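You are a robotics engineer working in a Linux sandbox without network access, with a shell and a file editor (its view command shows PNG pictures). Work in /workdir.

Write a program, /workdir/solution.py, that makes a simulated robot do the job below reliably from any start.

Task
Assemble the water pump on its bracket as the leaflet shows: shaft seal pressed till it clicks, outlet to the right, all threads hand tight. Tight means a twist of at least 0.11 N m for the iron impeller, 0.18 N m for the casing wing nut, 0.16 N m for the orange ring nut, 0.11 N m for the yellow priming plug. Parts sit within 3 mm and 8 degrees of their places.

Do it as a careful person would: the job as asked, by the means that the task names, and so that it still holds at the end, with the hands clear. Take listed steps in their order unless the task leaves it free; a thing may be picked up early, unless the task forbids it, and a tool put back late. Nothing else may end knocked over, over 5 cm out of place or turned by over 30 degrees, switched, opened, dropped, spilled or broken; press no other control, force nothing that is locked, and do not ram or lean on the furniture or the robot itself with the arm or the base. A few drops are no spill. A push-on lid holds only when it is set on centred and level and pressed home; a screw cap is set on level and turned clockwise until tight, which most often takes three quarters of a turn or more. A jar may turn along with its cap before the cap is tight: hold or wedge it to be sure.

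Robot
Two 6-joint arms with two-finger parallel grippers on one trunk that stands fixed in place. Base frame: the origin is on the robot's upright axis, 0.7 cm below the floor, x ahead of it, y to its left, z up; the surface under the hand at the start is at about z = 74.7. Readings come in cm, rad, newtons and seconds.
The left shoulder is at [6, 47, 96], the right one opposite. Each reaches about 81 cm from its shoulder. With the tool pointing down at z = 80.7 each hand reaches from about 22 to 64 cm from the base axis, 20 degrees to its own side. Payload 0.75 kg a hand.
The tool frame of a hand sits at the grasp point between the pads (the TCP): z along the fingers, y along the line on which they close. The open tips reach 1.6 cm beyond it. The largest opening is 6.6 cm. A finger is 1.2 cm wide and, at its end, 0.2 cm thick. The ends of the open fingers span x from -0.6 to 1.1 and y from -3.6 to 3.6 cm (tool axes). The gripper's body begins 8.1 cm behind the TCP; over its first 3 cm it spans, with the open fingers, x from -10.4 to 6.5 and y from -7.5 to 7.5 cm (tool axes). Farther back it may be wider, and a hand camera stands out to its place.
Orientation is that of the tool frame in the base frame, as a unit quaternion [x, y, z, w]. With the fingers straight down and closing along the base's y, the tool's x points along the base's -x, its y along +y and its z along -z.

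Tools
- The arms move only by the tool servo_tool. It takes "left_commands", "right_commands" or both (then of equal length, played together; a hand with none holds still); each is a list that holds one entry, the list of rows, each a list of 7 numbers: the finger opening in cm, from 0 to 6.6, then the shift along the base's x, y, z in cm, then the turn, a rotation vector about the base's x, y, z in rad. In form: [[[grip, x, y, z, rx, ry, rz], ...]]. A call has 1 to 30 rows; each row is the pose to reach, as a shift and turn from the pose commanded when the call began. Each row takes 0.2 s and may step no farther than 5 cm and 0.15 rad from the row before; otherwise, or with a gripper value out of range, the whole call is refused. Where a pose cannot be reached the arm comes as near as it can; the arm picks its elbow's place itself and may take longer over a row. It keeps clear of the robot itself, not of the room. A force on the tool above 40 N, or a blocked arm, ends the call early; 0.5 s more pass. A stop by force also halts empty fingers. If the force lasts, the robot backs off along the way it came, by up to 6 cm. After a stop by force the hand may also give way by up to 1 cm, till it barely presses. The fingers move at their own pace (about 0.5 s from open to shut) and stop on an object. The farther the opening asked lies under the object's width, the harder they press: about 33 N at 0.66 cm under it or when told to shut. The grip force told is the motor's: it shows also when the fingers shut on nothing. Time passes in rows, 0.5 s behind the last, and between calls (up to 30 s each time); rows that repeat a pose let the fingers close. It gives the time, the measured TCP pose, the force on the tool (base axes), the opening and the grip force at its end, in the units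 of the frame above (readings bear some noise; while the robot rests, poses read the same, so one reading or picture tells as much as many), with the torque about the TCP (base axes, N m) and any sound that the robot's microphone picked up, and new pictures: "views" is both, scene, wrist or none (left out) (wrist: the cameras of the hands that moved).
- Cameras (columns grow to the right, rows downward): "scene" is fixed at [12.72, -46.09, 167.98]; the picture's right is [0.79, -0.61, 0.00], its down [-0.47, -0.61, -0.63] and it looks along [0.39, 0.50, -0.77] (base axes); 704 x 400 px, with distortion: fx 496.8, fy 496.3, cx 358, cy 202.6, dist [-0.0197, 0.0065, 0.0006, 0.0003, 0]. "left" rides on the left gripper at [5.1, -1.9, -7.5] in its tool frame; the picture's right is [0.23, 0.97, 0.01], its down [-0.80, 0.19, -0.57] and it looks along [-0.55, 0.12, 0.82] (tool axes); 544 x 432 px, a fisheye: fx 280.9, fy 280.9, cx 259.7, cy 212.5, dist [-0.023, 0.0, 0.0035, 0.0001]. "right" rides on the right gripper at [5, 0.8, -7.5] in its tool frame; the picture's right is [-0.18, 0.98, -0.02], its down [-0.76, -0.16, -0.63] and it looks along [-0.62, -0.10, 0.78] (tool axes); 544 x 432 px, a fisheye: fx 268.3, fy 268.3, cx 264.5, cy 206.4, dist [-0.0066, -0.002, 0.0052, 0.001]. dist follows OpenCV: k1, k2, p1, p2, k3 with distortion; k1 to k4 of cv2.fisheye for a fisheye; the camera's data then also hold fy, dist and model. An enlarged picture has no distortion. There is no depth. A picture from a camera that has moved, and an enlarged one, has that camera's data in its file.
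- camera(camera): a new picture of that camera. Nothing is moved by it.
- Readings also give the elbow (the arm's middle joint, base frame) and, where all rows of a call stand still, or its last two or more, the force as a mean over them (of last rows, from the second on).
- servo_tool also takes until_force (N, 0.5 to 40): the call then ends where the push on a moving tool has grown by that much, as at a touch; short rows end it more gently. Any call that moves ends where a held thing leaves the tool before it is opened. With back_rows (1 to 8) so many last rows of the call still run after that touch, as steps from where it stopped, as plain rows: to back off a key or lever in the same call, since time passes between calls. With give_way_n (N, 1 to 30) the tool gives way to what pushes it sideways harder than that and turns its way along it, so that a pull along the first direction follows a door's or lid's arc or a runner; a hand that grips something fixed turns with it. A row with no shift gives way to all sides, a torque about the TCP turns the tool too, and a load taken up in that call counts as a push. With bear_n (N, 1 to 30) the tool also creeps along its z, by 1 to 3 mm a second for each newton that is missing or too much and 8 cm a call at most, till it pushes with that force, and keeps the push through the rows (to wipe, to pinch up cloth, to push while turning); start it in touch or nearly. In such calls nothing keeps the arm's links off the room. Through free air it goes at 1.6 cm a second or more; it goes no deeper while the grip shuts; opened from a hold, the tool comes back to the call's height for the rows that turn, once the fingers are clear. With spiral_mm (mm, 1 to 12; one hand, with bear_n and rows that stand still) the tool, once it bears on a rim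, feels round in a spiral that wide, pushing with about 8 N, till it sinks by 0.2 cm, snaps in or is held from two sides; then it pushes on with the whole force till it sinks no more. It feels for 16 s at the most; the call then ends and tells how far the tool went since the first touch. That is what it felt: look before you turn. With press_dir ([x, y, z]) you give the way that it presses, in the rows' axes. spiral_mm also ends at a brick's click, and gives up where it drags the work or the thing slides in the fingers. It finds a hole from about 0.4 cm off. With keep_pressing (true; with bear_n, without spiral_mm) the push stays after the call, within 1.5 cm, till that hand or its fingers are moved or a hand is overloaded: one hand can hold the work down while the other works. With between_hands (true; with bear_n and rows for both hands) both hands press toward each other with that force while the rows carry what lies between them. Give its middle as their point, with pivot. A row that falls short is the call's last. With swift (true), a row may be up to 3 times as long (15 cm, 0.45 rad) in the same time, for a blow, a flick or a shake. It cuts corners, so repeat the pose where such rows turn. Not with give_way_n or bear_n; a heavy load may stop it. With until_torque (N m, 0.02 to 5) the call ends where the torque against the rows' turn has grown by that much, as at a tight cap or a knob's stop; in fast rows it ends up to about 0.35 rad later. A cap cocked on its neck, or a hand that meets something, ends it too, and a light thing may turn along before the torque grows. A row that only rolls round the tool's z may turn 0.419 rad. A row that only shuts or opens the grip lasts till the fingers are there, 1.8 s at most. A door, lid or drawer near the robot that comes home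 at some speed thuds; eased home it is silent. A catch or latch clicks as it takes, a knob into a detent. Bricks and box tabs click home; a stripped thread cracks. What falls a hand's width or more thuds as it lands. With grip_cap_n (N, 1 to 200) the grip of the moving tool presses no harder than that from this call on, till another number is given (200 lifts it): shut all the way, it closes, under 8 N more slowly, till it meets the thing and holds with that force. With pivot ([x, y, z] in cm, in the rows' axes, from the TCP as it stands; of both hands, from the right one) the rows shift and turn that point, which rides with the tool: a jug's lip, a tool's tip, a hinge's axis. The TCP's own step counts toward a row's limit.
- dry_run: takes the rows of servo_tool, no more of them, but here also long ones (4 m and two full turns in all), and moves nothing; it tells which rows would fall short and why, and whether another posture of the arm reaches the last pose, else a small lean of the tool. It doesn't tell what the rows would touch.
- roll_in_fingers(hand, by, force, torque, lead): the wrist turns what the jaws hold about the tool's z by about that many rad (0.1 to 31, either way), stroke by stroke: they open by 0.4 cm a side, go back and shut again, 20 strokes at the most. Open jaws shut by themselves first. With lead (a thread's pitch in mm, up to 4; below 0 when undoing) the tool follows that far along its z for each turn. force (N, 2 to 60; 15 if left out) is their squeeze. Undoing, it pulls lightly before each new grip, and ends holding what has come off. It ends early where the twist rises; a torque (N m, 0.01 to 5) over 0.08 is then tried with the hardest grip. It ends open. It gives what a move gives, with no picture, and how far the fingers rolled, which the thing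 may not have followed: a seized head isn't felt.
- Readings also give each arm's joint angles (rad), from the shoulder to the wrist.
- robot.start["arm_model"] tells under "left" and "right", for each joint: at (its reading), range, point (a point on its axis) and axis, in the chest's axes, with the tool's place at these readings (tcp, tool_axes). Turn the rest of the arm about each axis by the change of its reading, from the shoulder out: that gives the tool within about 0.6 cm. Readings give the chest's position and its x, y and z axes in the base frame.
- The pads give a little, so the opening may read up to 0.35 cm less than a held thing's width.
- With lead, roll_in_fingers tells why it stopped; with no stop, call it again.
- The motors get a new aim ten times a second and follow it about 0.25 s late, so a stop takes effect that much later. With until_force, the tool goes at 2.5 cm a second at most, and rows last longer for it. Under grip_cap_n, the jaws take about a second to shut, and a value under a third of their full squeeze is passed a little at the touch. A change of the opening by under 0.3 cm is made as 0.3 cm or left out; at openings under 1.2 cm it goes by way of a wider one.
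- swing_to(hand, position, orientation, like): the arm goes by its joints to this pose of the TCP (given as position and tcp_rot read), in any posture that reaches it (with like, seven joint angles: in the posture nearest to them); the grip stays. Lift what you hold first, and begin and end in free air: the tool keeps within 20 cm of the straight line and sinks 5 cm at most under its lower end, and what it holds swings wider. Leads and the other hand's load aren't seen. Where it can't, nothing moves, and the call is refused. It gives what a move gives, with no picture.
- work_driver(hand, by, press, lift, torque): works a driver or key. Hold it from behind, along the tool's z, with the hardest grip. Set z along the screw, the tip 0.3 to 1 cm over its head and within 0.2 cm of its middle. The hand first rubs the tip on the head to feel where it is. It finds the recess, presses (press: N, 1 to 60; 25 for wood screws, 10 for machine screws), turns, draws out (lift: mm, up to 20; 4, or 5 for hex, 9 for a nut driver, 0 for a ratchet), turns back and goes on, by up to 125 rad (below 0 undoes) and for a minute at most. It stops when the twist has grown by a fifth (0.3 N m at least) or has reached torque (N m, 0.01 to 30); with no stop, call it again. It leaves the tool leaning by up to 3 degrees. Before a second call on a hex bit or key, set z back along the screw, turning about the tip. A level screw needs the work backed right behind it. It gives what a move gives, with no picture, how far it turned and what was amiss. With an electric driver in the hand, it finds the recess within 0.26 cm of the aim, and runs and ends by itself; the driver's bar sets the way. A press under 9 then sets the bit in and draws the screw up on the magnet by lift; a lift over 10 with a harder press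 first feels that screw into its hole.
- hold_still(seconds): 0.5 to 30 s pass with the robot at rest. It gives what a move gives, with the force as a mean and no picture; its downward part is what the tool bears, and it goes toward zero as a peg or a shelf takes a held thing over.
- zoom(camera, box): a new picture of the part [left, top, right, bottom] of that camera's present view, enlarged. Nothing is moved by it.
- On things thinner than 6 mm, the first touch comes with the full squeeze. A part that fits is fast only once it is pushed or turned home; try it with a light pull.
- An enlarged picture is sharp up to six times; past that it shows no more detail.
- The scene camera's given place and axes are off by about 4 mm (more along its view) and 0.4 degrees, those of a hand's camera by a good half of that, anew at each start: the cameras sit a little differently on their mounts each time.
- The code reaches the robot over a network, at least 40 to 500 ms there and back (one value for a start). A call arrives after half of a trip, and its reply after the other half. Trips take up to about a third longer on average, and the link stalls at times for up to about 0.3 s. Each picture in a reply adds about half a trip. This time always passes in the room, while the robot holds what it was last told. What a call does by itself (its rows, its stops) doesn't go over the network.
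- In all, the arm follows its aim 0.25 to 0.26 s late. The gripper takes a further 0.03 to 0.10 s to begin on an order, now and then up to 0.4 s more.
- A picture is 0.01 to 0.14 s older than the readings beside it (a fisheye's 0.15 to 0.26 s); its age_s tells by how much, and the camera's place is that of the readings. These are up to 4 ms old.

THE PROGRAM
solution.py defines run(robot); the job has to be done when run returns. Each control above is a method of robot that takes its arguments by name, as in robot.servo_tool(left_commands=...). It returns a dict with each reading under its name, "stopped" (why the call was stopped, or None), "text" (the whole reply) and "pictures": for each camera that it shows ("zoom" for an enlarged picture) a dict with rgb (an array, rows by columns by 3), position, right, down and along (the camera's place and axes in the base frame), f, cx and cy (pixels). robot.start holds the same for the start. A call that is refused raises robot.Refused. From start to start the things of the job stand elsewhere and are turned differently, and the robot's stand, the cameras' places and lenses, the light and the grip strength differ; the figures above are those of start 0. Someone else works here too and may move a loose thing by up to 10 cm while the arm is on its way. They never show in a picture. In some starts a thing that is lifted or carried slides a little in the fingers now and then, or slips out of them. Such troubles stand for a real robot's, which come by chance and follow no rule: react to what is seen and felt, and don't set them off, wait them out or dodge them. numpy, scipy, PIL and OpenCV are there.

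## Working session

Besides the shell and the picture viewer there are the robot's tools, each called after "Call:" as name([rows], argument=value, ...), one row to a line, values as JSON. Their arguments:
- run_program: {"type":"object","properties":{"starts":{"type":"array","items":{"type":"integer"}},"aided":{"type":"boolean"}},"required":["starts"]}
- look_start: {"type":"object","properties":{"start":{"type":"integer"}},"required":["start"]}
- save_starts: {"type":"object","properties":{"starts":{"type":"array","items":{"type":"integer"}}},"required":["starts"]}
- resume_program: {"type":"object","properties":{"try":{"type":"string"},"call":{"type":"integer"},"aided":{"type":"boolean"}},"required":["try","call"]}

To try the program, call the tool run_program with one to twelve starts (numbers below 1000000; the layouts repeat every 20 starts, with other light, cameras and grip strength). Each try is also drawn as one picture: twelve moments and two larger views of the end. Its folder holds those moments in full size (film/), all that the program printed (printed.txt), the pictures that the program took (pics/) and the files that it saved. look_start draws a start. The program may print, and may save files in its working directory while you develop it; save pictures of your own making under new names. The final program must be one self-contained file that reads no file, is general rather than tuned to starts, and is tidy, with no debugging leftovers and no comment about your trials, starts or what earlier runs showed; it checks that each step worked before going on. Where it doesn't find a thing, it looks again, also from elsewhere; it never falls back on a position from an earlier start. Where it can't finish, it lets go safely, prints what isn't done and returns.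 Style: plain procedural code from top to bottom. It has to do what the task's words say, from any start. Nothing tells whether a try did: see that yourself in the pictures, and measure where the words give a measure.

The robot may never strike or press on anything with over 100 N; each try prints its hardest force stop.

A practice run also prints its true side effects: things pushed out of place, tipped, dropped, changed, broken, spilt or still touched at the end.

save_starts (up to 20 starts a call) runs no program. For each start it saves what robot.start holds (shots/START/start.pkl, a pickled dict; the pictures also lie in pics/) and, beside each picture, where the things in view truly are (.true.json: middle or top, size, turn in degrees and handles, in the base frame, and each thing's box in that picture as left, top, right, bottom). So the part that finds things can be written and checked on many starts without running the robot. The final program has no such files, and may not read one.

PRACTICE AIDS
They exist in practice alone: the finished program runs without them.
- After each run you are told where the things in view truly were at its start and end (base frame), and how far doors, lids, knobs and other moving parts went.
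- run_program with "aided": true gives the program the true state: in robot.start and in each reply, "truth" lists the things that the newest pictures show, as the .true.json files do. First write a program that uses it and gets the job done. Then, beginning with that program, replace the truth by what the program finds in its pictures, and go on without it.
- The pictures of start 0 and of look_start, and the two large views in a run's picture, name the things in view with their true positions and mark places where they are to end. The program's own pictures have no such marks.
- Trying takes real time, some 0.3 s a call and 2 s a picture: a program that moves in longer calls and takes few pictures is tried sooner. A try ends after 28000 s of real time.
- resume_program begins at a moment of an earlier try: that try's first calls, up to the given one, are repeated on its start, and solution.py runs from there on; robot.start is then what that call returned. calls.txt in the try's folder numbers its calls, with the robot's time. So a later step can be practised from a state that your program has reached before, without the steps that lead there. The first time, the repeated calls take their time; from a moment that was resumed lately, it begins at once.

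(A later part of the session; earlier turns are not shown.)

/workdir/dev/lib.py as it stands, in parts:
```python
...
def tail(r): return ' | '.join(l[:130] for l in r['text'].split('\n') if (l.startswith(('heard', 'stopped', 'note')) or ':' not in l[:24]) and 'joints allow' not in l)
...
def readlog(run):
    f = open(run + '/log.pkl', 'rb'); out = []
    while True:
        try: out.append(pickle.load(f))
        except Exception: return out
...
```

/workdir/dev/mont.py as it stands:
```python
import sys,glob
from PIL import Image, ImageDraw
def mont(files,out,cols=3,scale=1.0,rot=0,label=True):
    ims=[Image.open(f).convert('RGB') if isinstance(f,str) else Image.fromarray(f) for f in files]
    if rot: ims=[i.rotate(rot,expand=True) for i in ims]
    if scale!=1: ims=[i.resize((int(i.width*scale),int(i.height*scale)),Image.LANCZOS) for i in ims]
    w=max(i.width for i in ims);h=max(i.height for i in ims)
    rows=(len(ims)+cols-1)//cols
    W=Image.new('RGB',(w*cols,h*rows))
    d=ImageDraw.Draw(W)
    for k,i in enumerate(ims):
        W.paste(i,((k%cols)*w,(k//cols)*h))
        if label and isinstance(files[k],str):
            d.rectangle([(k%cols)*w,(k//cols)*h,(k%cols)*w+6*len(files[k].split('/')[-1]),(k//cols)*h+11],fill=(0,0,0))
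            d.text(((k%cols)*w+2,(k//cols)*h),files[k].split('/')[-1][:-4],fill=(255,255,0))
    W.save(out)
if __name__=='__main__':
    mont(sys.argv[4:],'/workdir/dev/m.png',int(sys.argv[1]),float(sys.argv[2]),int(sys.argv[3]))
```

View /workdir/dev/m.png

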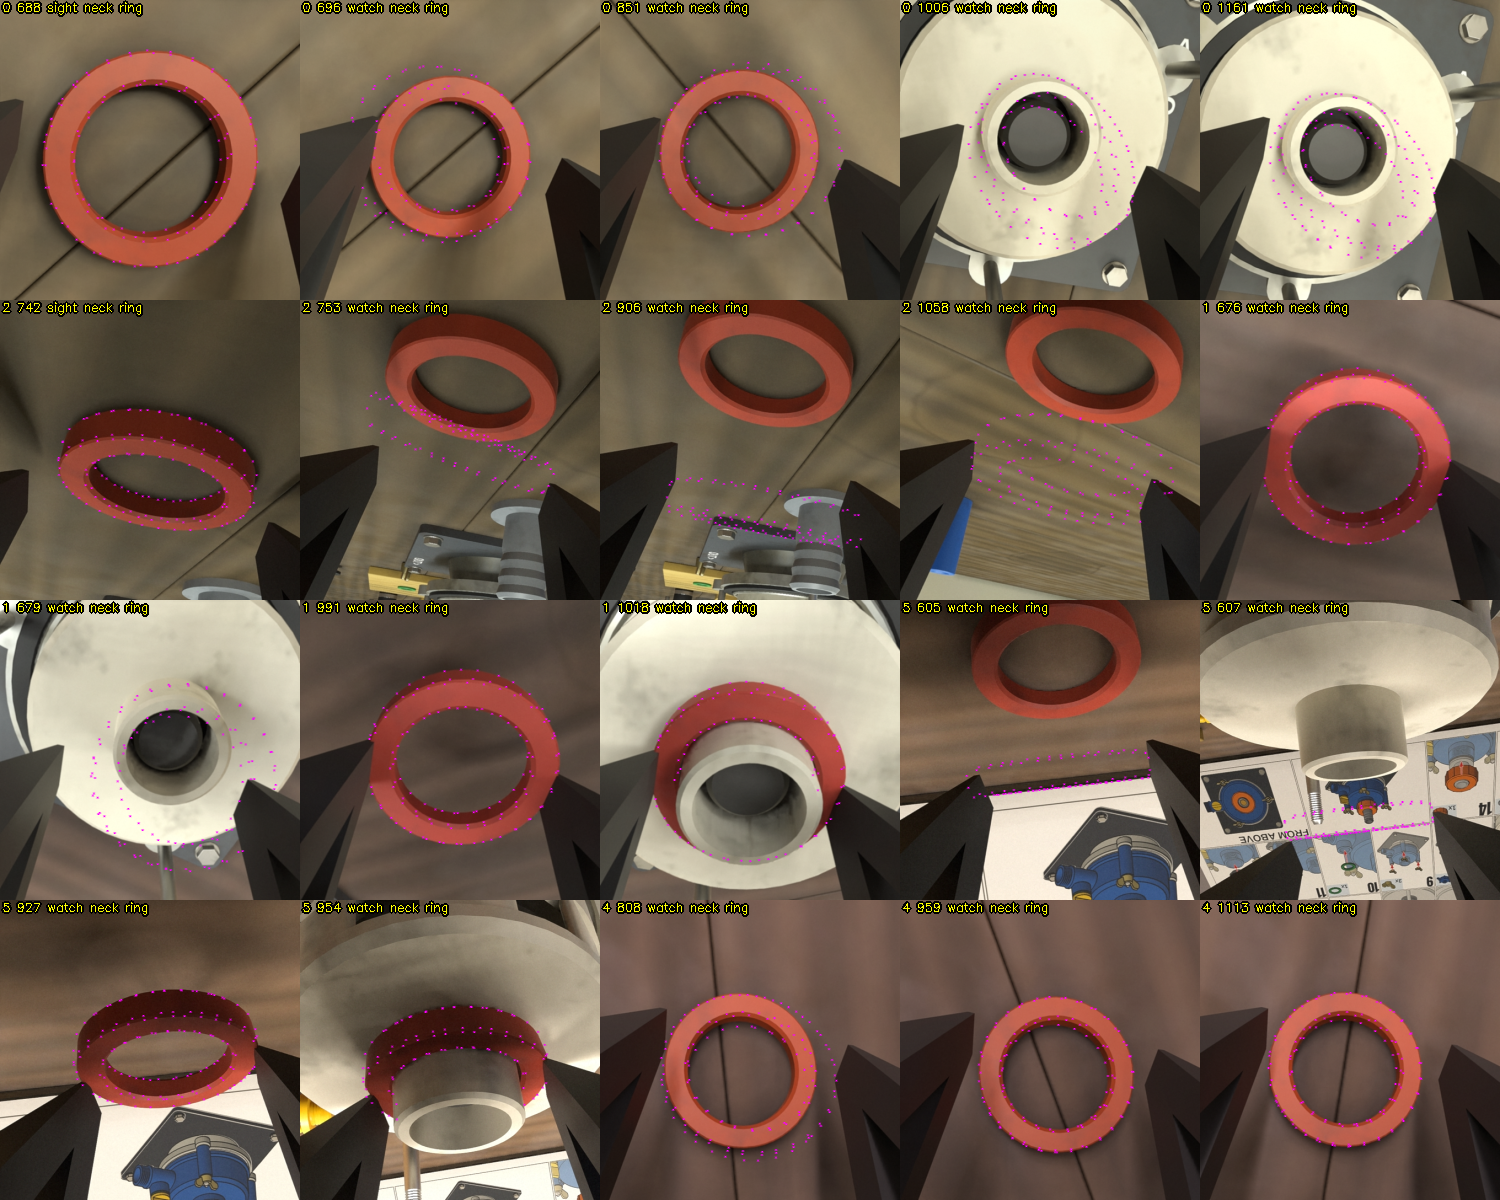

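```bash
cd /workdir/dev && for s in 0 1 2 4; do ./lg "018:$s" '.' 0-9999 170 | awk '/STATE neck|plan neck/{p=1} p{print} /SEATED neck/{p=0}' | head -20; done; grep -n "neck ring" ../runs/018_start0/solution.py 2>/dev/null | head; ls ../runs/018_start0; for s in 0 1 2 4 5; do ./lg "020:$s" '^.*(gap [34]\.|at grip)' 600-1600 100 | tr '\n' ';'; echo; done
```

```text
298 STATE neck ring
298 plan neck ring ('left', True, ([22.99, 22.92])) 10.92 
300 sight neck ring [-.46 -.21 0 -.9 .8 -.67] -.05
301 !! left hand (row 1: the arm would meet the robot's body; short by .4 cm and 0
308 sight neck ring [.17 -.31 0 -.25 -.07 1.16] -.12
309 !! left hand (row 1: the arm would meet the robot's body; short by .5 cm and 0
316 at grip 2.43 [-1.14 1.39 -22.77]
317 gap 4.08 4.38 .00
319 watch [-.87 -3.27 .37 9.77 .65 13. ] .29
321 watch [4.54 7.46 -1.76 6.3 3.5 -1.31] .12
321 SETBACK the neck ring is not in the fingers
326 inspect neck ring [48.77 3.68 9.85] tilt 13.56 -.62
448 inspect neck ring [24.89 22.29 .02] tilt .31 .06
448 plan neck ring ('left', True, ([23.01, 22.92])) 10.96 
450 sight neck ring [-.39 -.14 0 -1.16 .61 -.15] -.07
451 !! left hand (row 1: the arm would meet the robot's body; short by .6 cm and 0
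458 sight neck ring [.24 -.14 0 -.16 .25 .54] -.15
459 !! left hand (row 1: the arm would meet the robot's body; short by .6 cm and 0
466 at grip 2.31 [-.49 -3.3 -21.64]
467 gap 4.08 4.38 .10
658 STATE neck ring
658 plan neck ring ('left', True, ([.12, 0 ])) 9.82 
660 sight neck ring [.33 -.33 0 -.49 .94 -.89] -.07
666 sight neck ring [-.15 -.12 0 .24 -.07 .68] -.10
672 at grip .10 [-1.03 .43 .51]
673 gap 4.18 4.45 .80
675 watch [.06 -4.85 -.01 -.5 .13 2.33] .57
677 watch [-.6 .4 0 .1 -.2 3.8] .53 sway [.3 -1.1 .8] .56 off [-.3 -.1 .2 -.4 3.4 27.6]
680 watch [.4 -.1 0 -.6 -.6 1.7] .55 sway [0 -.7 0 ] .53 off [.6 .4 -.2 .3 -.2 19.6]
690 aligned [0 -.1 -1.1]
700 down [.7 .9 3.1] [6.1, -7.1, 1.7]
701 watch [1.3 -4.5 .1 .6 .7 -2.1] .51 sway [.5 -1. .7] .57 off [.8 4.9 .2 -.5 -1.2 -1.6]
704 sight neck ring [5.67 .99 -.48 -4.97 -1.94 .58] -.53
704 SETBACK the neck ring is not where it was
709 inspect neck ring [50.35 8.44 6.49] tilt 1.24 -.05
709 plan neck ring ('left', True, ([1.24, 0 ])) 19.39 
711 sight neck ring [3.93 -.14 -.02 -1.89 .29 -2.22] .01
720 sight neck ring [-.59 -.29 -.01 .77 -.37 1.44] -.06
730 at grip .29 [.42 -.46 -1.41]
731 gap 4.20 4.45 .10
255 STATE neck ring
255 plan neck ring ('left', True, ([45.61, 45.84])) 12.24 
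258 sight neck ring [.23 .05 0 .26 .62 -1.67] -.04
263 sight neck ring [-.5 -.07 0 -.31 -.4 1.98] -.07
268 at grip .15 [-.7 .05 0 ]
269 gap 4.26 4.43 .60
271 watch [-.42 13.67 .42 .81 -2.28 -6.36] .29
273 watch [-1.4 7.5 2.3 1.9 3.3 11.2] .44 sway [.5 .1 .4] .66 off [8.5 1.3 -.7 .4 -6.9 18. ]
280 watch [.4 .2 -1.1 .5 11.1 -1.2] .31 sway [-.4 -.1 -1.2] .66 off [1.5 1.4 1.3 9.3 5.6 16.9]
290 aligned [.5 0 -1.3]
296 down [-.8 -.2 -16.4] [1.0, .0, 4.2]
297 watch [.2 -.6 -.5 -2.9 6.3 1.3] .39 sway [.5 .4 .8] .69 off [-.8 .1 -.1 6.7 .1 16.5]
302 watch [.6 3. -1.5 2.6 5.2 1.9] .31 sway [.3 .3 -.2] .70 off [3.8 3.3 1.8 3.6 2.4 16.1]
306 aligned [0 -.2 -1.3]
312 down [-1. .1 -12.3] [-1.5, 2.7, 5.9]
313 watch [-.1 -4. .4 -3.4 7.4 8.2] .40 sway [.5 -.5 .7] .67 off [-3.5 -2.1 -.5 11.2 -4.7 11.8]
316 watch [.89 7.6 -2.12 -.85 2.46 .57] .23
316 SETBACK the neck ring is not in the fingers
322 inspect neck ring [50.69 -7.7 7.96] tilt 5.90 -.66
444 inspect neck ring [46.36 14.73 .01] tilt .19 -.02
251 STATE neck ring
251 plan neck ring ('left', True, ([34.19, 34.38])) 11.54 
254 sight neck ring [-.23 .14 0 -.34 .11 .26] -.05
259 sight neck ring [.05 -.09 0 .22 .37 .17] -.13
267 at grip .16 [.42 -.38 -.14]
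268 gap 4.54 4.59 6.90
270 watch [-3.49 -40.23 2.29 6.35 .59 1.25] .15
270 SETBACK the neck ring is not in the fingers
275 inspect neck ring [29.95 33.87 1.57] tilt 3.92 -.31
397 inspect neck ring [30.09 33.18 -.06] tilt .73 .04
397 plan neck ring ('left', True, ([33.84, 34.38])) 11.74 
399 sight neck ring [.78 -1.05 -.01 -1.4 1.19 .72] -.06
403 sight neck ring [-.33 .08 0 .09 -.43 .42] -.10
408 at grip .17 [.24 -.46 -.25]
409 !! (left hand): F 40 N 
409 gap 4.99 4.59 .00
409 SETBACK the fingers have missed the neck ring
414 inspect neck ring [30.08 33.2 -.03] tilt .79 .04
414 File "solution.py", line 1746, in experiment
414 try: install(name, 3 if name == 'plug' else 2)
399:ORDER = ["seal", "shim", "impeller", "gasket", "diffuser", "neck ring", "casing", "wing nut 1", "wing nut 2", "wing nut 3",
431:    "neck ring": [ring(1.6, 2.24, 0.64, 0.06)],
1005:    "neck ring": ((0.53, -0.13, -0.38), [(1.6, 0.55), (2.22, 0.55)], [15], 0.6),
1291:    "neck ring": [pinch(0.32, 4.48, 0.25, 0.04)],
1435:    squeeze(hand, width - 0.25 if kind == "neck ring" else 0)
1603:         "diffuser": (0, 2.8, 0.2), "neck ring": (3.2, 1.77, 0.5), "casing": (0.3, 5.7, 0.3), "wing nut": (4.6, 1.4, 1.15),
1715:KINDS={'brass shim':'shim','cream diffuser':'diffuser','red neck ring':'neck ring','check valve':'valve','grey hose tail':'hose tail','green plug washer':'washer','shaft seal':'seal','iron impeller':'impeller','orange ring nut':'ring nut','large casing gasket':'gasket','blue pump casing':'casing','casing wing nut':'wing nut','yellow priming plug':'plug'}
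calls.txt
film
film.png
log.pkl
out.txt
pics
printed.txt
shows.pkl
solution.py
state_1110.pkl
state_1489.pkl
state_1656.pkl
state_1671.pkl
state_1714.pkl
state_1766.pkl
state_193.pkl
state_298.pkl
state_476.pkl
state_538.pkl
state_762.pkl
== 020_start0;642 at grip -.00 [.38 -.42 .51] 3.90;693 at grip .31 [-.08 -.86 -1.07] 14.80;694 gap 4.20 4.38 2.80;848 at grip .29 [-1.21 -.48 -.9 ] 12.80;849 gap 4.26 4.38 4.50;1001 at grip .42 [-.56 -.76 -2.15] 8.30;1002 gap 4.11 4.38 .50;1156 at grip .33 [.37 -.46 -1.34] 12.10;1157 gap 4.17 4.38 3.10;
== 020_start1;624 at grip -.01 [-.34 -.51 .61] 6.20;673 at grip .27 [-.32 -.33 -.66] 10.70;674 gap 4.44 4.45 5.10;832 at grip .22 [-1.33 -.27 -.23] 9.90;833 gap 4.39 4.45 4.60;988 at grip .19 [-1.36 -.38 .05] 11.20;989 gap 4.25 4.45 .60;1044 at grip -.52 [1.48 1.5 5.72] 5.70;1078 at grip -.11 [.81 -.51 1.59] 3.70;1079 gap 3.96 3.97 26.90;1143 at grip -.05 [.47 -.76 1.02] 2.60;1374 at grip -.07 [.16 -1.34 1.2 ] 4.90;1581 at grip -.01 [.28 1.07 .63] 4.00;
== 020_start2;654 at grip .02 [1.24 1.06 .29] 4.40;704 at grip .01 [-1.08 .27 .43] 4.70;750 at grip .27 [-.27 -.29 -.68] 9.20;751 gap 4.19 4.43 1.70;903 at grip .21 [.54 .12 -.08] 8.60;904 gap 4.26 4.43 1.10;1055 at grip .20 [.3 -.38 .01] 11.60;1056 gap 4.22 4.43 1.20;1209 at grip .26 [.22 -.06 -.57] 10.00;1210 gap 4.29 4.43 4.10;1360 at grip .28 [.33 -.22 -.8 ] 10.40;1361 gap 4.19 4.43 1.10;1510 at grip .22 [-1.87 .26 -.16] 8.20;1511 gap 4.26 4.43 2.30;
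== 020_start4;654 at grip -.01 [-.93 .5 .56] 2.20;759 at grip -.17 [.04 1.31 2.22] 2.10;760 gap 3.03 3.11 33.00;805 at grip .38 [-.29 -.33 -1.76] 9.90;806 gap 4.37 4.59 2.40;956 at grip .38 [-2.01 .36 -1.81] 8.70;957 gap 4.39 4.59 2.70;1110 at grip .36 [-.32 .02 -1.62] 15.40;1111 gap 4.54 4.59 5.00;1262 at grip .36 [-1.35 .09 -1.63] 11.10;1263 gap 4.37 4.59 2.60;1420 at grip .31 [.23 .22 -1.12] 13.80;1421 gap 4.54 4.59 4.50;1576 at grip .34 [-.17 .07 -1.45] 15.30;1577 gap 4.49 4.59 5.40;
== 020_start5;602 at grip .25 [.01 .05 -.45] 8.40;603 gap 4.10 4.31 1.10;767 at grip .25 [-.37 -1.19 -.53] 7.70;768 gap 4.08 4.31 1.70;924 at grip .29 [-1.17 -.69 -.95] 7.80;925 gap 4.06 4.31 .10;983 at grip .02 [-.89 .52 .32] 2.40;984 gap 3.82 3.85 32.90;1043 at grip -.05 [1.24 1.26 1.01] 5.90;1354 at grip -.06 [-.62 1.18 1.08] 4.40;1578 at grip -.20 [1.02 .12 2.55] 2.10;
```

```bash
cd /workdir/dev && ./lg '020:2' '.' 198-404 150; ./lg '020:4' '.' 322-444 150; for s in 0 1 5; do ./lg "020:$s" 'plan|down|press|!!|watch' 193-295 150; done
```

```text
== 020_start2
198 inspect wing nut 3 [43.66 -15.43 .31] tilt 9.49 .19
198 STATE seal mount
198 plan seal .00 ('right', True, ([34., 34.]), (2.4)) 1.70 
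200 sight seal [-.18 .05 0 -.27 -.48 -1.25] .08
210 sight seal [-.08 -.26 0 .18 -.63 .28] .05
220 at grip -.01 [-.25 .39 .58] 6.50
221 gap 2.30 2.42 33.00
223 watch [.5 .3 -.3 -.7 -.3 -.2] .04 -.04
225 watch [-.1 0 0 .1 0 -.2] .06 sway [-.2 .3 -.3] off [.1 -.1 0 1.2 -.4 42.4]
229 watch [0 0 0 -.1 0 .1] .06 sway [-.6 .1 -.4] off [0 0 0 1. 0 27.2]
237 aligned [-.5 .3 -1.9]
243 down [-.4 0 -22.6] [-8.7, -7.9, 8.2]
244 watch [.1 0 0 -.1 0 .1] .02 sway [-.2 0 -.4] off [-.1 0 0 .1 .2 22.6]
249 watch [0 0 0 0 0 0] .04 sway [-.7 .3 -.2] off [-.4 -.8 -.9 0 -2. 24. ]
251 aligned [.3 0 -2.1]
263 down [-.6 .5 -1.1] [-9.8, -7.9, 10.2]
264 watch [0 .2 0 0 0 0 ] -.07 sway [-.2 .8 -.5] off [.3 -.4 -.4 0 -.9 1.3]
265 press [-12.6, -11.1, 14.9]
266 press [-8.3, -7.8, 16.5]
267 press [-15.4, -12.7, 21.2]
268 press [-5.0, -7.6, 24.2]
269 press [-5.3, -8.8, 27.8]
270 press [-12.4, -12.0, 29.7]
271 press [-12.4, -12.5, 32.0]
272 !! (right hand): F 40 N 
273 SETBACK the seal has not clicked
289 inspect seal [29.01 12.08 .01] tilt .92 .08
289 STATE seal mount
289 plan seal .00 ('right', True, ([22., 23.]), (2.4)) .79 
291 sight seal [.2 -.26 0 -.1 -.46 -.69] .05
295 sight seal [-.07 .02 0 -.02 -.02 .57] .04
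303 at grip -.04 [-.35 .48 .9 ] 3.70
304 gap 2.30 2.42 33.20
306 watch [.1 .6 0 .2 -.4 -.2] .05 -.01
308 watch [0 .1 0 .1 0 0 ] .07 sway [-.4 .4 -.2] off [0 .2 -.1 .8 -1.1 41.5]
311 watch [0 0 0 0 0 0] .06 sway [-.3 .3 -.4] off [-.1 0 -.3 0 -.1 27.8]
311 aligned [0 .1 -3.1]
324 down [-.3 -.3 -1.2] [-5.4, -5.1, 11.2]
325 watch [-.1 .6 .1 0 0 .2] -.06 sway [0 .6 -.4] off [-.2 .4 .3 .1 0 1. ]
326 press [-8.6, -7.9, 14.5]
327 press [-12.6, -11.2, 19.2]
328 press [-15.8, -12.1, 21.6]
329 press [-14.6, -12.4, 25.2]
330 press [-18.9, -15.4, 29.2]
331 press [-17.0, -12.7, 28.7]
332 !! (right hand): F 43 N 
333 SETBACK the seal has not clicked
349 inspect seal [29.12 12.11 .03] tilt 1.01 .08
349 STATE seal mount
349 plan seal .00 ('right', True, ([22., 23.]), (2.4)) .84 
351 sight seal [.21 -.38 0 .37 .15 -.29] .06
360 sight seal [.02 0 0 .02 -.25 -.04] .03
368 at grip -.04 [.33 .8 .86] 3.70
369 gap 2.27 2.42 32.40
371 watch [-.2 .6 .1 .1 .2 -.1] .03 -.01
373 watch [-.1 0 0 0 0 -.1] .06 sway [-.4 .6 -.4] off [.1 -.3 -.3 2.3 -.3 42. ]
376 watch [0 0 0 0 0 -.1] .04 sway [-.5 0 -.1] off [-.6 0 0 -1.3 -1. 27.7]
384 aligned [-.1 .8 -1.3]
397 down [-.5 -.2 -1. ] [-6.2, -5.2, 8.1]
398 watch [0 .1 0 -.1 0 .2] -.06 sway [0 .5 -.2] off [-.1 -.2 0 .1 -.2 1. ]
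399 press [-4.6, -4.5, 14.6]
400 !! heard: snap
400 press [-6.7, -6.0, 17.7]
404 SEATED seal [-.2 1.2 0 -.5 -.4 .1] ([51.2, -8.4, 77.4], -154.0, 0)
404 STATE shim mount
404 plan shim .00 ('right', True, ([12., 11.]), (2.2)) .38 
== 020_start4
322 inspect seal [68.97 -44.01 .04] tilt .88 .05
322 STATE seal mount
322 plan seal .00 ('right', True, ([22., 23.]), (2.5)) .60 
324 sight seal [.28 -.02 0 -.05 .27 -.03] .06
333 sight seal [0 -.04 0 -.38 -.14 -.27] .03
341 at grip -.03 [-.93 -.09 .77] 4.20
342 gap 2.42 2.51 33.20
344 watch [-.4 .6 .2 -.6 .2 -.1] .03 -.02
346 watch [-.1 -.1 0 0 .1 0 ] .09 sway [0 .2 .1] off [.2 -.3 -.1 2.2 -.1 43.8]
349 watch [.1 0 -.1 0 0 0 ] .08 sway [-.1 .3 -.2] off [0 -.1 -.1 .4 -1.2 28.8]
352 aligned [0 -.4 -1.9]
367 down [-.7 -.4 -.5] [.6, 1.2, 12.9]
368 watch [-.1 .3 0 0 0 .2] -.03 sway [-.3 0 -.2] off [0 .1 -.2 .9 .7 .3]
369 press [-4.6, -3.9, 13.8]
370 press [-9.5, -9.6, 17.8]
371 press [-10.8, -9.8, 20.2]
372 press [-10.9, -11.3, 24.1]
373 press [-5.5, -5.7, 27.4]
374 press [-9.5, -9.8, 29.0]
375 !! (right hand): F 40 N 
376 !! heard: pop
376 SETBACK the seal has not clicked
393 inspect seal [28.97 -2.89 .03] tilt .93 .06
393 STATE seal mount
393 plan seal .00 ('right', True, ([16., 17.]), (2.5)) .36 
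395 sight seal [.19 -.15 0 -.1 -.43 -.03] .05
400 sight seal [.02 .07 0 .37 .21 -.06] .03
407 at grip -.10 [.04 .69 1.48] 5.10
408 gap 2.42 2.51 33.40
410 watch [-.1 .5 0 -.7 .3 0 ] .05 -.01
412 watch [-.1 .1 0 .1 0 0 ] .04 sway [-.1 .3 0 ] off [-.4 -.2 -.2 .7 .2 41.8]
416 watch [0 0 0 0 0 0] .04 sway [0 .4 -.3] off [0 .2 -.1 -.2 -1.3 27.4]
424 aligned [-.3 -.7 -1.8]
437 down [-.3 -.2 -1.1] [-12.0, -11.9, 8.3]
438 watch [-.1 .5 0 .1 0 0 ] -.07 sway [-.2 0 .2] off [-.4 .6 0 .4 .5 .6]
439 press [-12.3, -10.7, 14.0]
440 !! heard: snap
440 press [-2.5, -3.4, 18.5]
444 SEATED seal [-1.1 .5 0 0 0 -.6] ([51.0, -5.2, 77.5], -44.0, 0)
444 STATE shim mount
444 plan shim .00 ('right', True, ([17., 17.]), (2.3)) .64 
== 020_start0
193 plan seal .00 ('right', True, ([28., 29.]), (2.4)) 1.04 
212 watch [.2 .3 -.1 0 -.4 -.3] -.02 -.03
214 watch [-.1 -.1 .1 0 .1 0 ] .07 sway [-.4 .1 -1. ] off [.2 .1 -.1 1.9 0 41.8]
218 watch [.1 0 0 -.1 -.1 .1] .06 sway [-1.1 .9 -.1] off [-.3 -.3 0 -.3 .9 26.4]
243 down [-.9 -.1 -.9] [-.5, -3.0, 7.9]
244 watch [.1 .3 -.1 .1 0 -.1] -.05 sway [-.1 .6 -.2] off [0 -.1 0 -.2 .3 1. ]
245 !! heard: snap
245 press [-11.9, -15.5, 13.9]
249 plan shim .00 ('right', True, ([29., 29.]), (2.2)) 1.31 
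265 watch [-.3 -.1 .2 -.3 0 -.1] .17 -.08
267 watch [.1 0 0 0 0 .1] .15 sway [-.3 .4 -1.6] off [-.2 .5 .1 -3.8 -.1 28.1]
270 watch [0 -.1 0 0 0 0 ] .16 sway [.1 .9 0 ] off [.2 0 .3 .6 -.9 15.2]
285 down [-.4 0 -2.3] [-5.3, -6.4, 8.9]
286 watch [-1.8 7.7 1. 2.2 .7 -6.5] -.21 sway [-.1 .2 -.4] off [-4.8 6.1 -.1 -2.9 -3. 7.3]
288 watch [.2 3.7 -.3 -1.9 -.6 6. ] .08 sway [-.4 .3 -.4] off [-4.1 3. .1 .5 .5 4.6]
== 020_start1
193 plan seal .00 ('right', False, ([1., 0]), (2.4)) 3.15 
215 watch [-.1 .8 0 .3 .1 -.1] .01 .06
227 plan seal .00 ('left', True, ([11., 11.]), (2.4)) .23 
246 watch [0 .5 0 -.3 .5 .3] .02 .00
248 watch [.1 .2 0 .1 0 0 ] -.01 sway [.4 .7 0 ] off [.8 .7 .1 .5 3.3 36.3]
251 watch [0 0 0 0 0 0] -.02 sway [.2 .8 -.7] off [0 .3 .1 .1 -.1 29. ]
264 down [-.9 .8 -23.4] [-3.9, 3.1, 8.2]
265 watch [0 0 0 0 0 -.1] -.02 sway [.4 .5 0 ] off [-.1 -.2 0 .6 -.5 22.8]
270 watch [0 .1 0 0 0 0 ] -.03 sway [.3 .5 0 ] off [-.7 -.4 .1 -.3 .5 24.7]
287 down [-.5 -.1 -.8] [-9.8, 8.6, 7.6]
288 watch [0 .4 0 0 0 .1] -.06 sway [.2 .7 -.1] off [-1.5 -1.2 -.1 .6 -.2 .8]
289 press [-5.2, 3.3, 10.9]
290 press [-6.5, 5.0, 14.8]
291 !! heard: snap
291 press [-9.3, 8.7, 16.7]
295 plan shim .00 ('right', False, ([11., 11.]), (2.2)) 4.02 
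== 020_start5
210 plan seal .00 ('right', True, ([22., 23.]), (2.4)) .69 
241 watch [.4 .6 -.2 -1. 2.8 0 ] .03 -.00
243 watch [.1 .1 0 .2 0 -.2] .05 sway [.4 .8 -.4] off [-.5 .6 -.1 .3 -1.4 39. ]
247 watch [0 0 0 0 0 0] .04 sway [.3 .6 -.3] off [0 -.2 -.6 .2 -.1 27. ]
251 down [0 -.2 -22.1] [-.5, .1, 9.3]
252 watch [-.1 0 0 0 0 0 ] .04 sway [.6 .4 -.3] off [.2 -.1 .2 -.2 .5 22.1]
256 watch [.1 0 0 0 0 0 ] .02 sway [.4 .5 -.1] off [.7 -.8 .2 -.2 -.2 25.2]
274 down [-.4 -.5 -.4] [-8.9, -10.4, 11.3]
275 watch [-.1 .3 0 0 0 .1] -.08 sway [.5 .6 -.5] off [.2 -.1 -.1 .4 .4 .8]
276 !! heard: snap
276 press [-8.3, -7.7, 17.0]
280 plan shim .00 ('right', True, ([6., 6.]), (2.1)) .23 
```

```bash
cd /workdir/dev && cat calls.py; cat > t.py <<'E'
from lib import *
for run,a,b in (('020_start4',360,378),('020_start4',433,443),('020_start2',258,274),('020_start2',320,333),('020_start2',393,402)):
    print(run)
    for e in readlog('/workdir/runs/'+run):
        if isinstance(e,tuple) and a<=e[0]<=b:
            r=e[3]
            print(e[0],e[1],r.get('t'),r.get('right_position'),r.get('right_contact_force'),r.get('right_finger_gap'),r.get('heard'),[t['centre'] for t in r.get('truth') or [] if 'seal' in t['name']], tail(r)[:80])
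E
python3 t.py 2>&1 | tail -80
```

```text
from lib import *
for arg in sys.argv[1:]:
    runs,f=arg.split('='); lo,hi=map(int,f.split('-')); print('==',arg)
    for n,name,a,r in readlog(rundir(runs.replace(':','_start')))[1:]:
        if lo<=n<=hi and name=='servo_tool':
            h='left' if 'left_commands' in a else 'right'; rows=np.array(a[h+'_commands'][0])
            print(n,h[0],len(rows),rows[-1,0].round(2),rows[-1,1:].round(2).tolist(),r[h+'_position'],'F',np.round(r[h+'_contact_force']).astype(int).tolist(),'Mz',r[h+'_moment'][2],'gap',r[h+'_finger_gap'],r[h+'_gripper_force'])
020_start4
360 servo_tool 644.3 [50.77, -4.71, 80.58] [-0.4, -0.5, 3.7] 2.37 None [[51.0, -5.2, 79.3]] 
361 servo_tool 645.3 [50.79, -4.67, 80.26] [-0.3, 0.3, 4.0] 2.37 None [[51.0, -5.2, 78.9]] 
362 servo_tool 646.2 [50.73, -4.75, 79.77] [-9.0, -8.2, 2.9] 2.37 None [[50.9, -5.2, 78.4]] 
363 servo_tool 647.2 [50.71, -4.74, 79.61] [-4.6, -5.7, 5.2] 2.37 None [[50.9, -5.2, 78.3]] 
364 servo_tool 648.2 [50.77, -4.66, 79.3] [1.2, 1.1, 4.8] 2.37 None [[51.0, -5.1, 78.0]] 
365 servo_tool 649.2 [50.76, -4.67, 79.01] [1.9, 2.3, 4.1] 2.37 None [[51.0, -5.2, 77.7]] 
366 servo_tool 650.4 [50.77, -4.65, 78.89] [-6.6, -6.1, 5.6] 2.37 None [[51.0, -5.2, 77.6]] 
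367 servo_tool 651.4 [50.79, -4.63, 78.85] [0.6, 1.2, 12.9] 2.37 None [[51.0, -5.2, 77.6]] 
368 zoom None None None None None [[51.0, -5.2, 77.5]] 3.98 times; it has an f, cx and cy of its own
369 servo_tool 653.5 [50.74, -4.66, 78.8] [-4.6, -3.9, 13.8] 2.37 None [[51.0, -5.2, 77.5]] 
370 servo_tool 654.8 [50.74, -4.66, 78.79] [-9.5, -9.6, 17.8] 2.37 None [[51.0, -5.2, 77.5]] 
371 servo_tool 656.2 [50.75, -4.66, 78.78] [-10.8, -9.8, 20.2] 2.37 None [[51.0, -5.2, 77.5]] 
372 servo_tool 657.5 [50.75, -4.66, 78.78] [-10.9, -11.3, 24.1] 2.37 None [[51.0, -5.2, 77.5]] 
373 servo_tool 658.9 [50.75, -4.65, 78.78] [-5.5, -5.7, 27.4] 2.37 None [[51.0, -5.2, 77.5]] 
374 servo_tool 660.2 [50.75, -4.65, 78.78] [-9.5, -9.8, 29.0] 2.37 None [[51.0, -5.2, 77.5]] 
375 servo_tool 661.6 [50.73, -4.68, 78.8] [-7.6, -6.4, 3.7] 2.37 None [[51.0, -5.2, 77.5]] stopped in row 3 (right hand): the force on the tool passed its limit at 40 N (t
376 servo_tool 662.6 [50.74, -4.65, 78.82] [-1.9, -2.7, 4.0] 2.37 pop [[51.0, -5.2, 77.5]] heard: pop
377 servo_tool 664.9 [51.08, -4.44, 83.26] [1.4, 1.0, -7.7] 2.37 None [[51.3, -4.9, 81.9]] 
378 servo_tool 669.4 [28.86, -2.62, 77.01] [2.1, 1.0, 3.8] 2.37 None [[29.1, -2.9, 76.0]] 
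020_start4
433 servo_tool 728.7 [50.88, -4.69, 79.83] [-0.1, 0.3, 7.0] 2.42 None [[51.0, -5.2, 78.6]] 
434 servo_tool 729.7 [50.88, -4.68, 79.63] [-1.8, -1.3, 7.2] 2.42 None [[51.0, -5.2, 78.4]] 
435 servo_tool 730.6 [50.82, -4.73, 78.99] [-4.1, -3.9, 3.3] 2.42 None [[50.9, -5.2, 77.7]] 
436 servo_tool 731.5 [50.82, -4.73, 78.87] [-12.9, -12.5, 6.3] 2.42 None [[50.9, -5.2, 77.6]] 
437 servo_tool 732.5 [50.87, -4.68, 78.86] [-12.0, -11.9, 8.3] 2.42 None [[51.0, -5.2, 77.6]] 
438 zoom None None None None None [[51.0, -5.2, 77.6]] 3.98 times; it has an f, cx and cy of its own
439 servo_tool 734.6 [50.88, -4.67, 78.82] [-12.3, -10.7, 14.0] 2.42 None [[51.0, -5.2, 77.6]] 
440 servo_tool 736.0 [50.83, -4.69, 78.71] [-2.5, -3.4, 18.5] 2.42 snap [[51.0, -5.2, 77.5]] heard: snap
441 servo_tool 736.9 [50.81, -4.7, 78.73] [-12.0, -12.6, 8.2] 2.42 None [[51.0, -5.2, 77.5]] 
442 servo_tool 738.3 [51.08, -4.93, 78.74] [-14.7, -14.0, 8.2] 3.4 None [[51.0, -5.2, 77.5]] 
443 servo_tool 740.6 [50.92, -5.03, 82.01] [0.3, 0.1, -7.0] 3.42 None [[51.0, -5.2, 77.5]] 
020_start2
258 servo_tool 415.4 [50.62, -8.33, 79.59] [4.2, 1.1, 1.1] 2.3 None [[51.2, -8.4, 78.8]] 
259 servo_tool 416.2 [50.63, -8.42, 78.99] [-8.1, -4.5, 5.1] 2.3 None [[51.2, -8.4, 78.2]] 
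260 servo_tool 417.0 [50.62, -8.4, 78.65] [-10.5, -5.8, 4.2] 2.3 None [[51.2, -8.4, 77.8]] 
261 servo_tool 417.9 [50.63, -8.4, 78.37] [-10.4, -5.5, 4.3] 2.3 None [[51.2, -8.4, 77.6]] 
262 servo_tool 418.8 [50.7, -8.4, 78.27] [-11.9, -8.5, 7.0] 2.3 None [[51.2, -8.4, 77.5]] 
263 servo_tool 419.6 [50.72, -8.41, 78.26] [-9.8, -7.9, 10.2] 2.3 None [[51.3, -8.4, 77.5]] 
264 zoom None None None None None [[51.3, -8.4, 77.5]] 3.57 times; it has an f, cx and cy of its own
265 servo_tool 421.6 [50.75, -8.41, 78.22] [-12.6, -11.1, 14.9] 2.3 None [[51.3, -8.4, 77.5]] 
266 servo_tool 422.8 [50.77, -8.41, 78.15] [-8.3, -7.8, 16.5] 2.3 None [[51.3, -8.4, 77.4]] 
267 servo_tool 424.1 [50.78, -8.41, 78.14] [-15.4, -12.7, 21.2] 2.3 None [[51.3, -8.4, 77.4]] 
268 servo_tool 425.3 [50.79, -8.41, 78.13] [-5.0, -7.6, 24.2] 2.3 None [[51.3, -8.4, 77.4]] 
269 servo_tool 426.5 [50.79, -8.41, 78.13] [-5.3, -8.8, 27.8] 2.3 None [[51.3, -8.4, 77.4]] 
270 servo_tool 427.7 [50.79, -8.41, 78.13] [-12.4, -12.0, 29.7] 2.3 None [[51.3, -8.4, 77.4]] 
271 servo_tool 428.9 [50.79, -8.41, 78.13] [-12.4, -12.5, 32.0] 2.3 None [[51.3, -8.4, 77.4]] 
272 servo_tool 429.9 [50.76, -8.42, 78.15] [2.4, 0.4, 4.8] 2.3 None [[51.3, -8.4, 77.4]] stopped in row 2 (right hand): the force on the tool passed its limit at 40 N (t
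273 servo_tool 430.7 [50.77, -8.4, 78.15] [-6.9, -7.8, 5.9] 2.3 None [[51.3, -8.4, 77.4]] 
274 servo_tool 432.9 [51.34, -8.05, 82.75] [9.8, 5.2, -6.3] 2.3 None [[51.8, -8.0, 82.0]] 
020_start2
320 servo_tool 481.9 [50.85, -8.0, 79.49] [-7.3, -5.6, 5.0] 2.3 None [[51.2, -8.4, 78.2]] 
321 servo_tool 482.8 [50.84, -8.0, 79.04] [-8.1, -7.0, 3.2] 2.3 None [[51.2, -8.4, 77.8]] 
322 servo_tool 483.6 [50.89, -7.89, 78.92] [-2.0, 0.2, 5.5] 2.3 None [[51.3, -8.4, 77.7]] 
323 servo_tool 484.4 [50.88, -7.92, 78.74] [-2.2, 0.0, 6.7] 2.3 None [[51.3, -8.4, 77.5]] 
324 servo_tool 485.2 [50.89, -7.91, 78.72] [-5.4, -5.1, 11.2] 2.3 None [[51.3, -8.4, 77.5]] 
325 zoom None None None None None [[51.3, -8.4, 77.5]] 3.78 times; it has an f, cx and cy of its own
326 servo_tool 487.2 [50.94, -7.91, 78.71] [-8.6, -7.9, 14.5] 2.3 None [[51.3, -8.4, 77.5]] 
327 servo_tool 488.4 [50.91, -7.91, 78.61] [-12.6, -11.2, 19.2] 2.3 None [[51.3, -8.4, 77.4]] 
328 servo_tool 489.6 [50.92, -7.91, 78.61] [-15.8, -12.1, 21.6] 2.3 None [[51.3, -8.4, 77.4]] 
329 servo_tool 490.8 [50.96, -7.89, 78.6] [-14.6, -12.4, 25.2] 2.3 None [[51.3, -8.4, 77.4]] 
330 servo_tool 492.0 [50.96, -7.89, 78.6] [-18.9, -15.4, 29.2] 2.3 None [[51.3, -8.4, 77.4]] 
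331 servo_tool 493.2 [50.95, -7.89, 78.6] [-17.0, -12.7, 28.7] 2.3 None [[51.3, -8.4, 77.4]] 
332 servo_tool 494.4 [50.93, -7.88, 78.62] [-1.9, -1.1, 6.0] 2.3 None [[51.3, -8.4, 77.4]] stopped in row 3 (right hand): the force on the tool passed its limit at 43 N (t
333 servo_tool 495.2 [50.93, -7.89, 78.62] [1.2, 2.8, 5.0] 2.3 None [[51.3, -8.4, 77.4]] 
020_start2
393 servo_tool 556.9 [50.81, -7.97, 79.53] [1.4, 1.4, 3.1] 2.27 None [[51.2, -8.4, 78.3]] 
394 servo_tool 557.8 [50.79, -7.96, 79.33] [-6.2, -5.6, 5.1] 2.27 None [[51.2, -8.4, 78.0]] 
395 servo_tool 558.6 [50.82, -7.97, 79.07] [-5.4, -4.1, 3.7] 2.27 None [[51.2, -8.4, 77.8]] 
396 servo_tool 559.4 [50.81, -7.99, 78.77] [-4.8, -4.6, 6.1] 2.27 None [[51.2, -8.4, 77.5]] 
397 servo_tool 560.2 [50.87, -7.94, 78.75] [-6.2, -5.2, 8.1] 2.27 None [[51.3, -8.4, 77.5]] 
398 zoom None None None None None [[51.3, -8.4, 77.5]] 3.84 times; it has an f, cx and cy of its own
399 servo_tool 562.2 [50.89, -7.9, 78.72] [-4.6, -4.5, 14.6] 2.27 None [[51.3, -8.4, 77.5]] 
400 servo_tool 563.4 [50.86, -7.93, 78.63] [-6.7, -6.0, 17.7] 2.27 snap [[51.2, -8.4, 77.4]] heard: snap
401 servo_tool 564.2 [50.85, -7.94, 78.64] [-7.7, -6.0, 10.8] 2.27 None [[51.2, -8.4, 77.4]] 
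402 servo_tool 565.4 [51.12, -8.23, 78.65] [-9.8, -8.6, 8.8] 3.26 None [[51.2, -8.4, 77.4]] 
```

```bash
cd /workdir/dev && cat > t.py <<'E'
from lib import *
for run,ns in (('020_start4',(367,369,374,375,376,377,440)),('020_start2',(266,271,274,327,400))):
    print(run)
    for e in readlog('/workdir/runs/'+run):
        if isinstance(e,tuple) and e[0] in ns:
            r=e[3]
            print(e[0],[{k:v for k,v in t.items() if k!='boxes'} for t in r.get('truth') or [] if 'seal' in t['name']])
            if e[0] in(375,376): print(r['text'][:200], '...', r['text'][-400:]); print(np.array(e[2]['right_commands'][0]))
import collections
for run in sorted(glob.glob('/workdir/runs/0[12]*_start*')):
    try: L=readlog(run)
    except Exception as x: continue
    h=[(e[0],e[3].get('heard')) for e in L if isinstance(e,tuple) and e[3].get('heard')]
    if h: print(run[-12:],h)
E
python3 t.py 2>&1 | tail -80; grep -h -c press /workdir/runs/01*/out.txt | tr '\n' ' '
```

```text
020_start4
367 [{'name': 'shaft seal', 'centre': [51.0, -5.2, 77.6], 'size': [2.6, 2.6, 1.2], 'yaw': -58.0, 'tilt': 1, 'foot_top_z': [76.9, 78.2]}]
369 [{'name': 'shaft seal', 'centre': [51.0, -5.2, 77.5], 'size': [2.6, 2.6, 1.2], 'yaw': -58.0, 'tilt': 0, 'foot_top_z': [76.9, 78.1]}]
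374 [{'name': 'shaft seal', 'centre': [51.0, -5.2, 77.5], 'size': [2.6, 2.6, 1.2], 'yaw': -59.0, 'tilt': 0, 'foot_top_z': [76.9, 78.1]}]
375 [{'name': 'shaft seal', 'centre': [51.0, -5.2, 77.5], 'size': [2.6, 2.6, 1.2], 'yaw': -59.0, 'tilt': 0, 'foot_top_z': [76.9, 78.1]}]
t: 661.6
left_position: [29.6, 46.47, 101.61]
left_tcp_rot: [-0.02, 0.999, -0.021, 0.038]
left_contact_force: [-2.3, -0.4, -0.7]
left_mean force: [1.72, -0.78, -4.82]
left_moment: [-0.03, -0.13, 0.01] ... ow: [25.3, -28.49, 110.8]
right joints allow a turn about the tool's z of: [3.142, -2.967]
chest position: [0.01, 0.0, 96.0]
chest axes: [[1.0, 0.0, 0.0002], [0.0, 1.0, 0.0001], [-0.0002, -0.0001, 1.0]]
stops so far: 1, the hardest at 40 N
stopped in row 3 (right hand): the force on the tool passed its limit at 40 N (the readings are from after the stop); the commanded pose is now the measured one
[[ 0.   -0.15 -0.15 -0.48 -0.01  0.01 -0.  ]
 [ 0.   -0.15 -0.15 -0.48 -0.01  0.01 -0.  ]
 [ 0.   -0.15 -0.15 -0.48 -0.01  0.01 -0.  ]]
376 [{'name': 'shaft seal', 'centre': [51.0, -5.2, 77.5], 'size': [2.6, 2.6, 1.2], 'yaw': -59.0, 'tilt': 0, 'foot_top_z': [76.9, 78.1]}]
t: 662.6
left_position: [29.6, 46.47, 101.61]
left_tcp_rot: [-0.02, 0.999, -0.021, 0.038]
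left_contact_force: [-3.4, -0.2, -1.0]
left_moment: [0.0, -0.13, 0.03]
left_finger_gap: 6.6
left_gripper_force ... t: [-0.24, 0.25, 0.06]
right_finger_gap: 2.37
right_gripper_force: 33.3
right_joint angles: [0.764, 0.869, 0.0, 1.18, -0.03, 0.67, -0.119]
right_elbow: [25.3, -28.49, 110.8]
right joints allow a turn about the tool's z of: [3.142, -2.967]
chest position: [0.01, -0.01, 96.0]
chest axes: [[1.0, 0.0, 0.0002], [0.0, 1.0, 0.0001], [-0.0002, -0.0001, 1.0]]
heard: pop
stops so far: 1, the hardest at 40 N
[[ 0.    0.05  0.11 -0.08  0.   -0.01  0.01]]
377 [{'name': 'shaft seal', 'centre': [51.3, -4.9, 81.9], 'size': [2.6, 2.6, 1.2], 'yaw': -59.0, 'tilt': 1, 'foot_top_z': [81.3, 82.6]}]
440 [{'name': 'shaft seal', 'centre': [51.0, -5.2, 77.5], 'size': [2.6, 2.6, 1.2], 'yaw': -44.0, 'tilt': 0, 'foot_top_z': [76.9, 78.1]}]
020_start2
266 [{'name': 'shaft seal', 'centre': [51.3, -8.4, 77.4], 'size': [2.5, 2.5, 1.1], 'yaw': -119.0, 'tilt': 0, 'foot_top_z': [76.8, 78.0]}]
271 [{'name': 'shaft seal', 'centre': [51.3, -8.4, 77.4], 'size': [2.5, 2.5, 1.1], 'yaw': -119.0, 'tilt': 0, 'foot_top_z': [76.8, 78.0]}]
274 [{'name': 'shaft seal', 'centre': [51.8, -8.0, 82.0], 'size': [2.5, 2.5, 1.1], 'yaw': -119.0, 'tilt': 2, 'foot_top_z': [81.4, 82.6]}]
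327 [{'name': 'shaft seal', 'centre': [51.3, -8.4, 77.4], 'size': [2.5, 2.5, 1.1], 'yaw': -150.0, 'tilt': 0, 'foot_top_z': [76.8, 78.0]}]
400 [{'name': 'shaft seal', 'centre': [51.2, -8.4, 77.4], 'size': [2.5, 2.5, 1.1], 'yaw': -154.0, 'tilt': 0, 'foot_top_z': [76.8, 78.0]}]
s/015_start0 [(253, 'snap')]
s/018_start1 [(279, 'snap')]
s/020_start0 [(245, 'snap')]
s/020_start1 [(291, 'snap'), (677, 'thud')]
s/020_start2 [(400, 'snap')]
s/020_start4 [(376, 'pop'), (440, 'snap')]
s/020_start5 [(276, 'snap')]
0 0 0 0 0 0 0 0 0 0 0 0 0 0 0 0 0 0 0 0 0 0 0 0 2 0 0 0 0 0 
```

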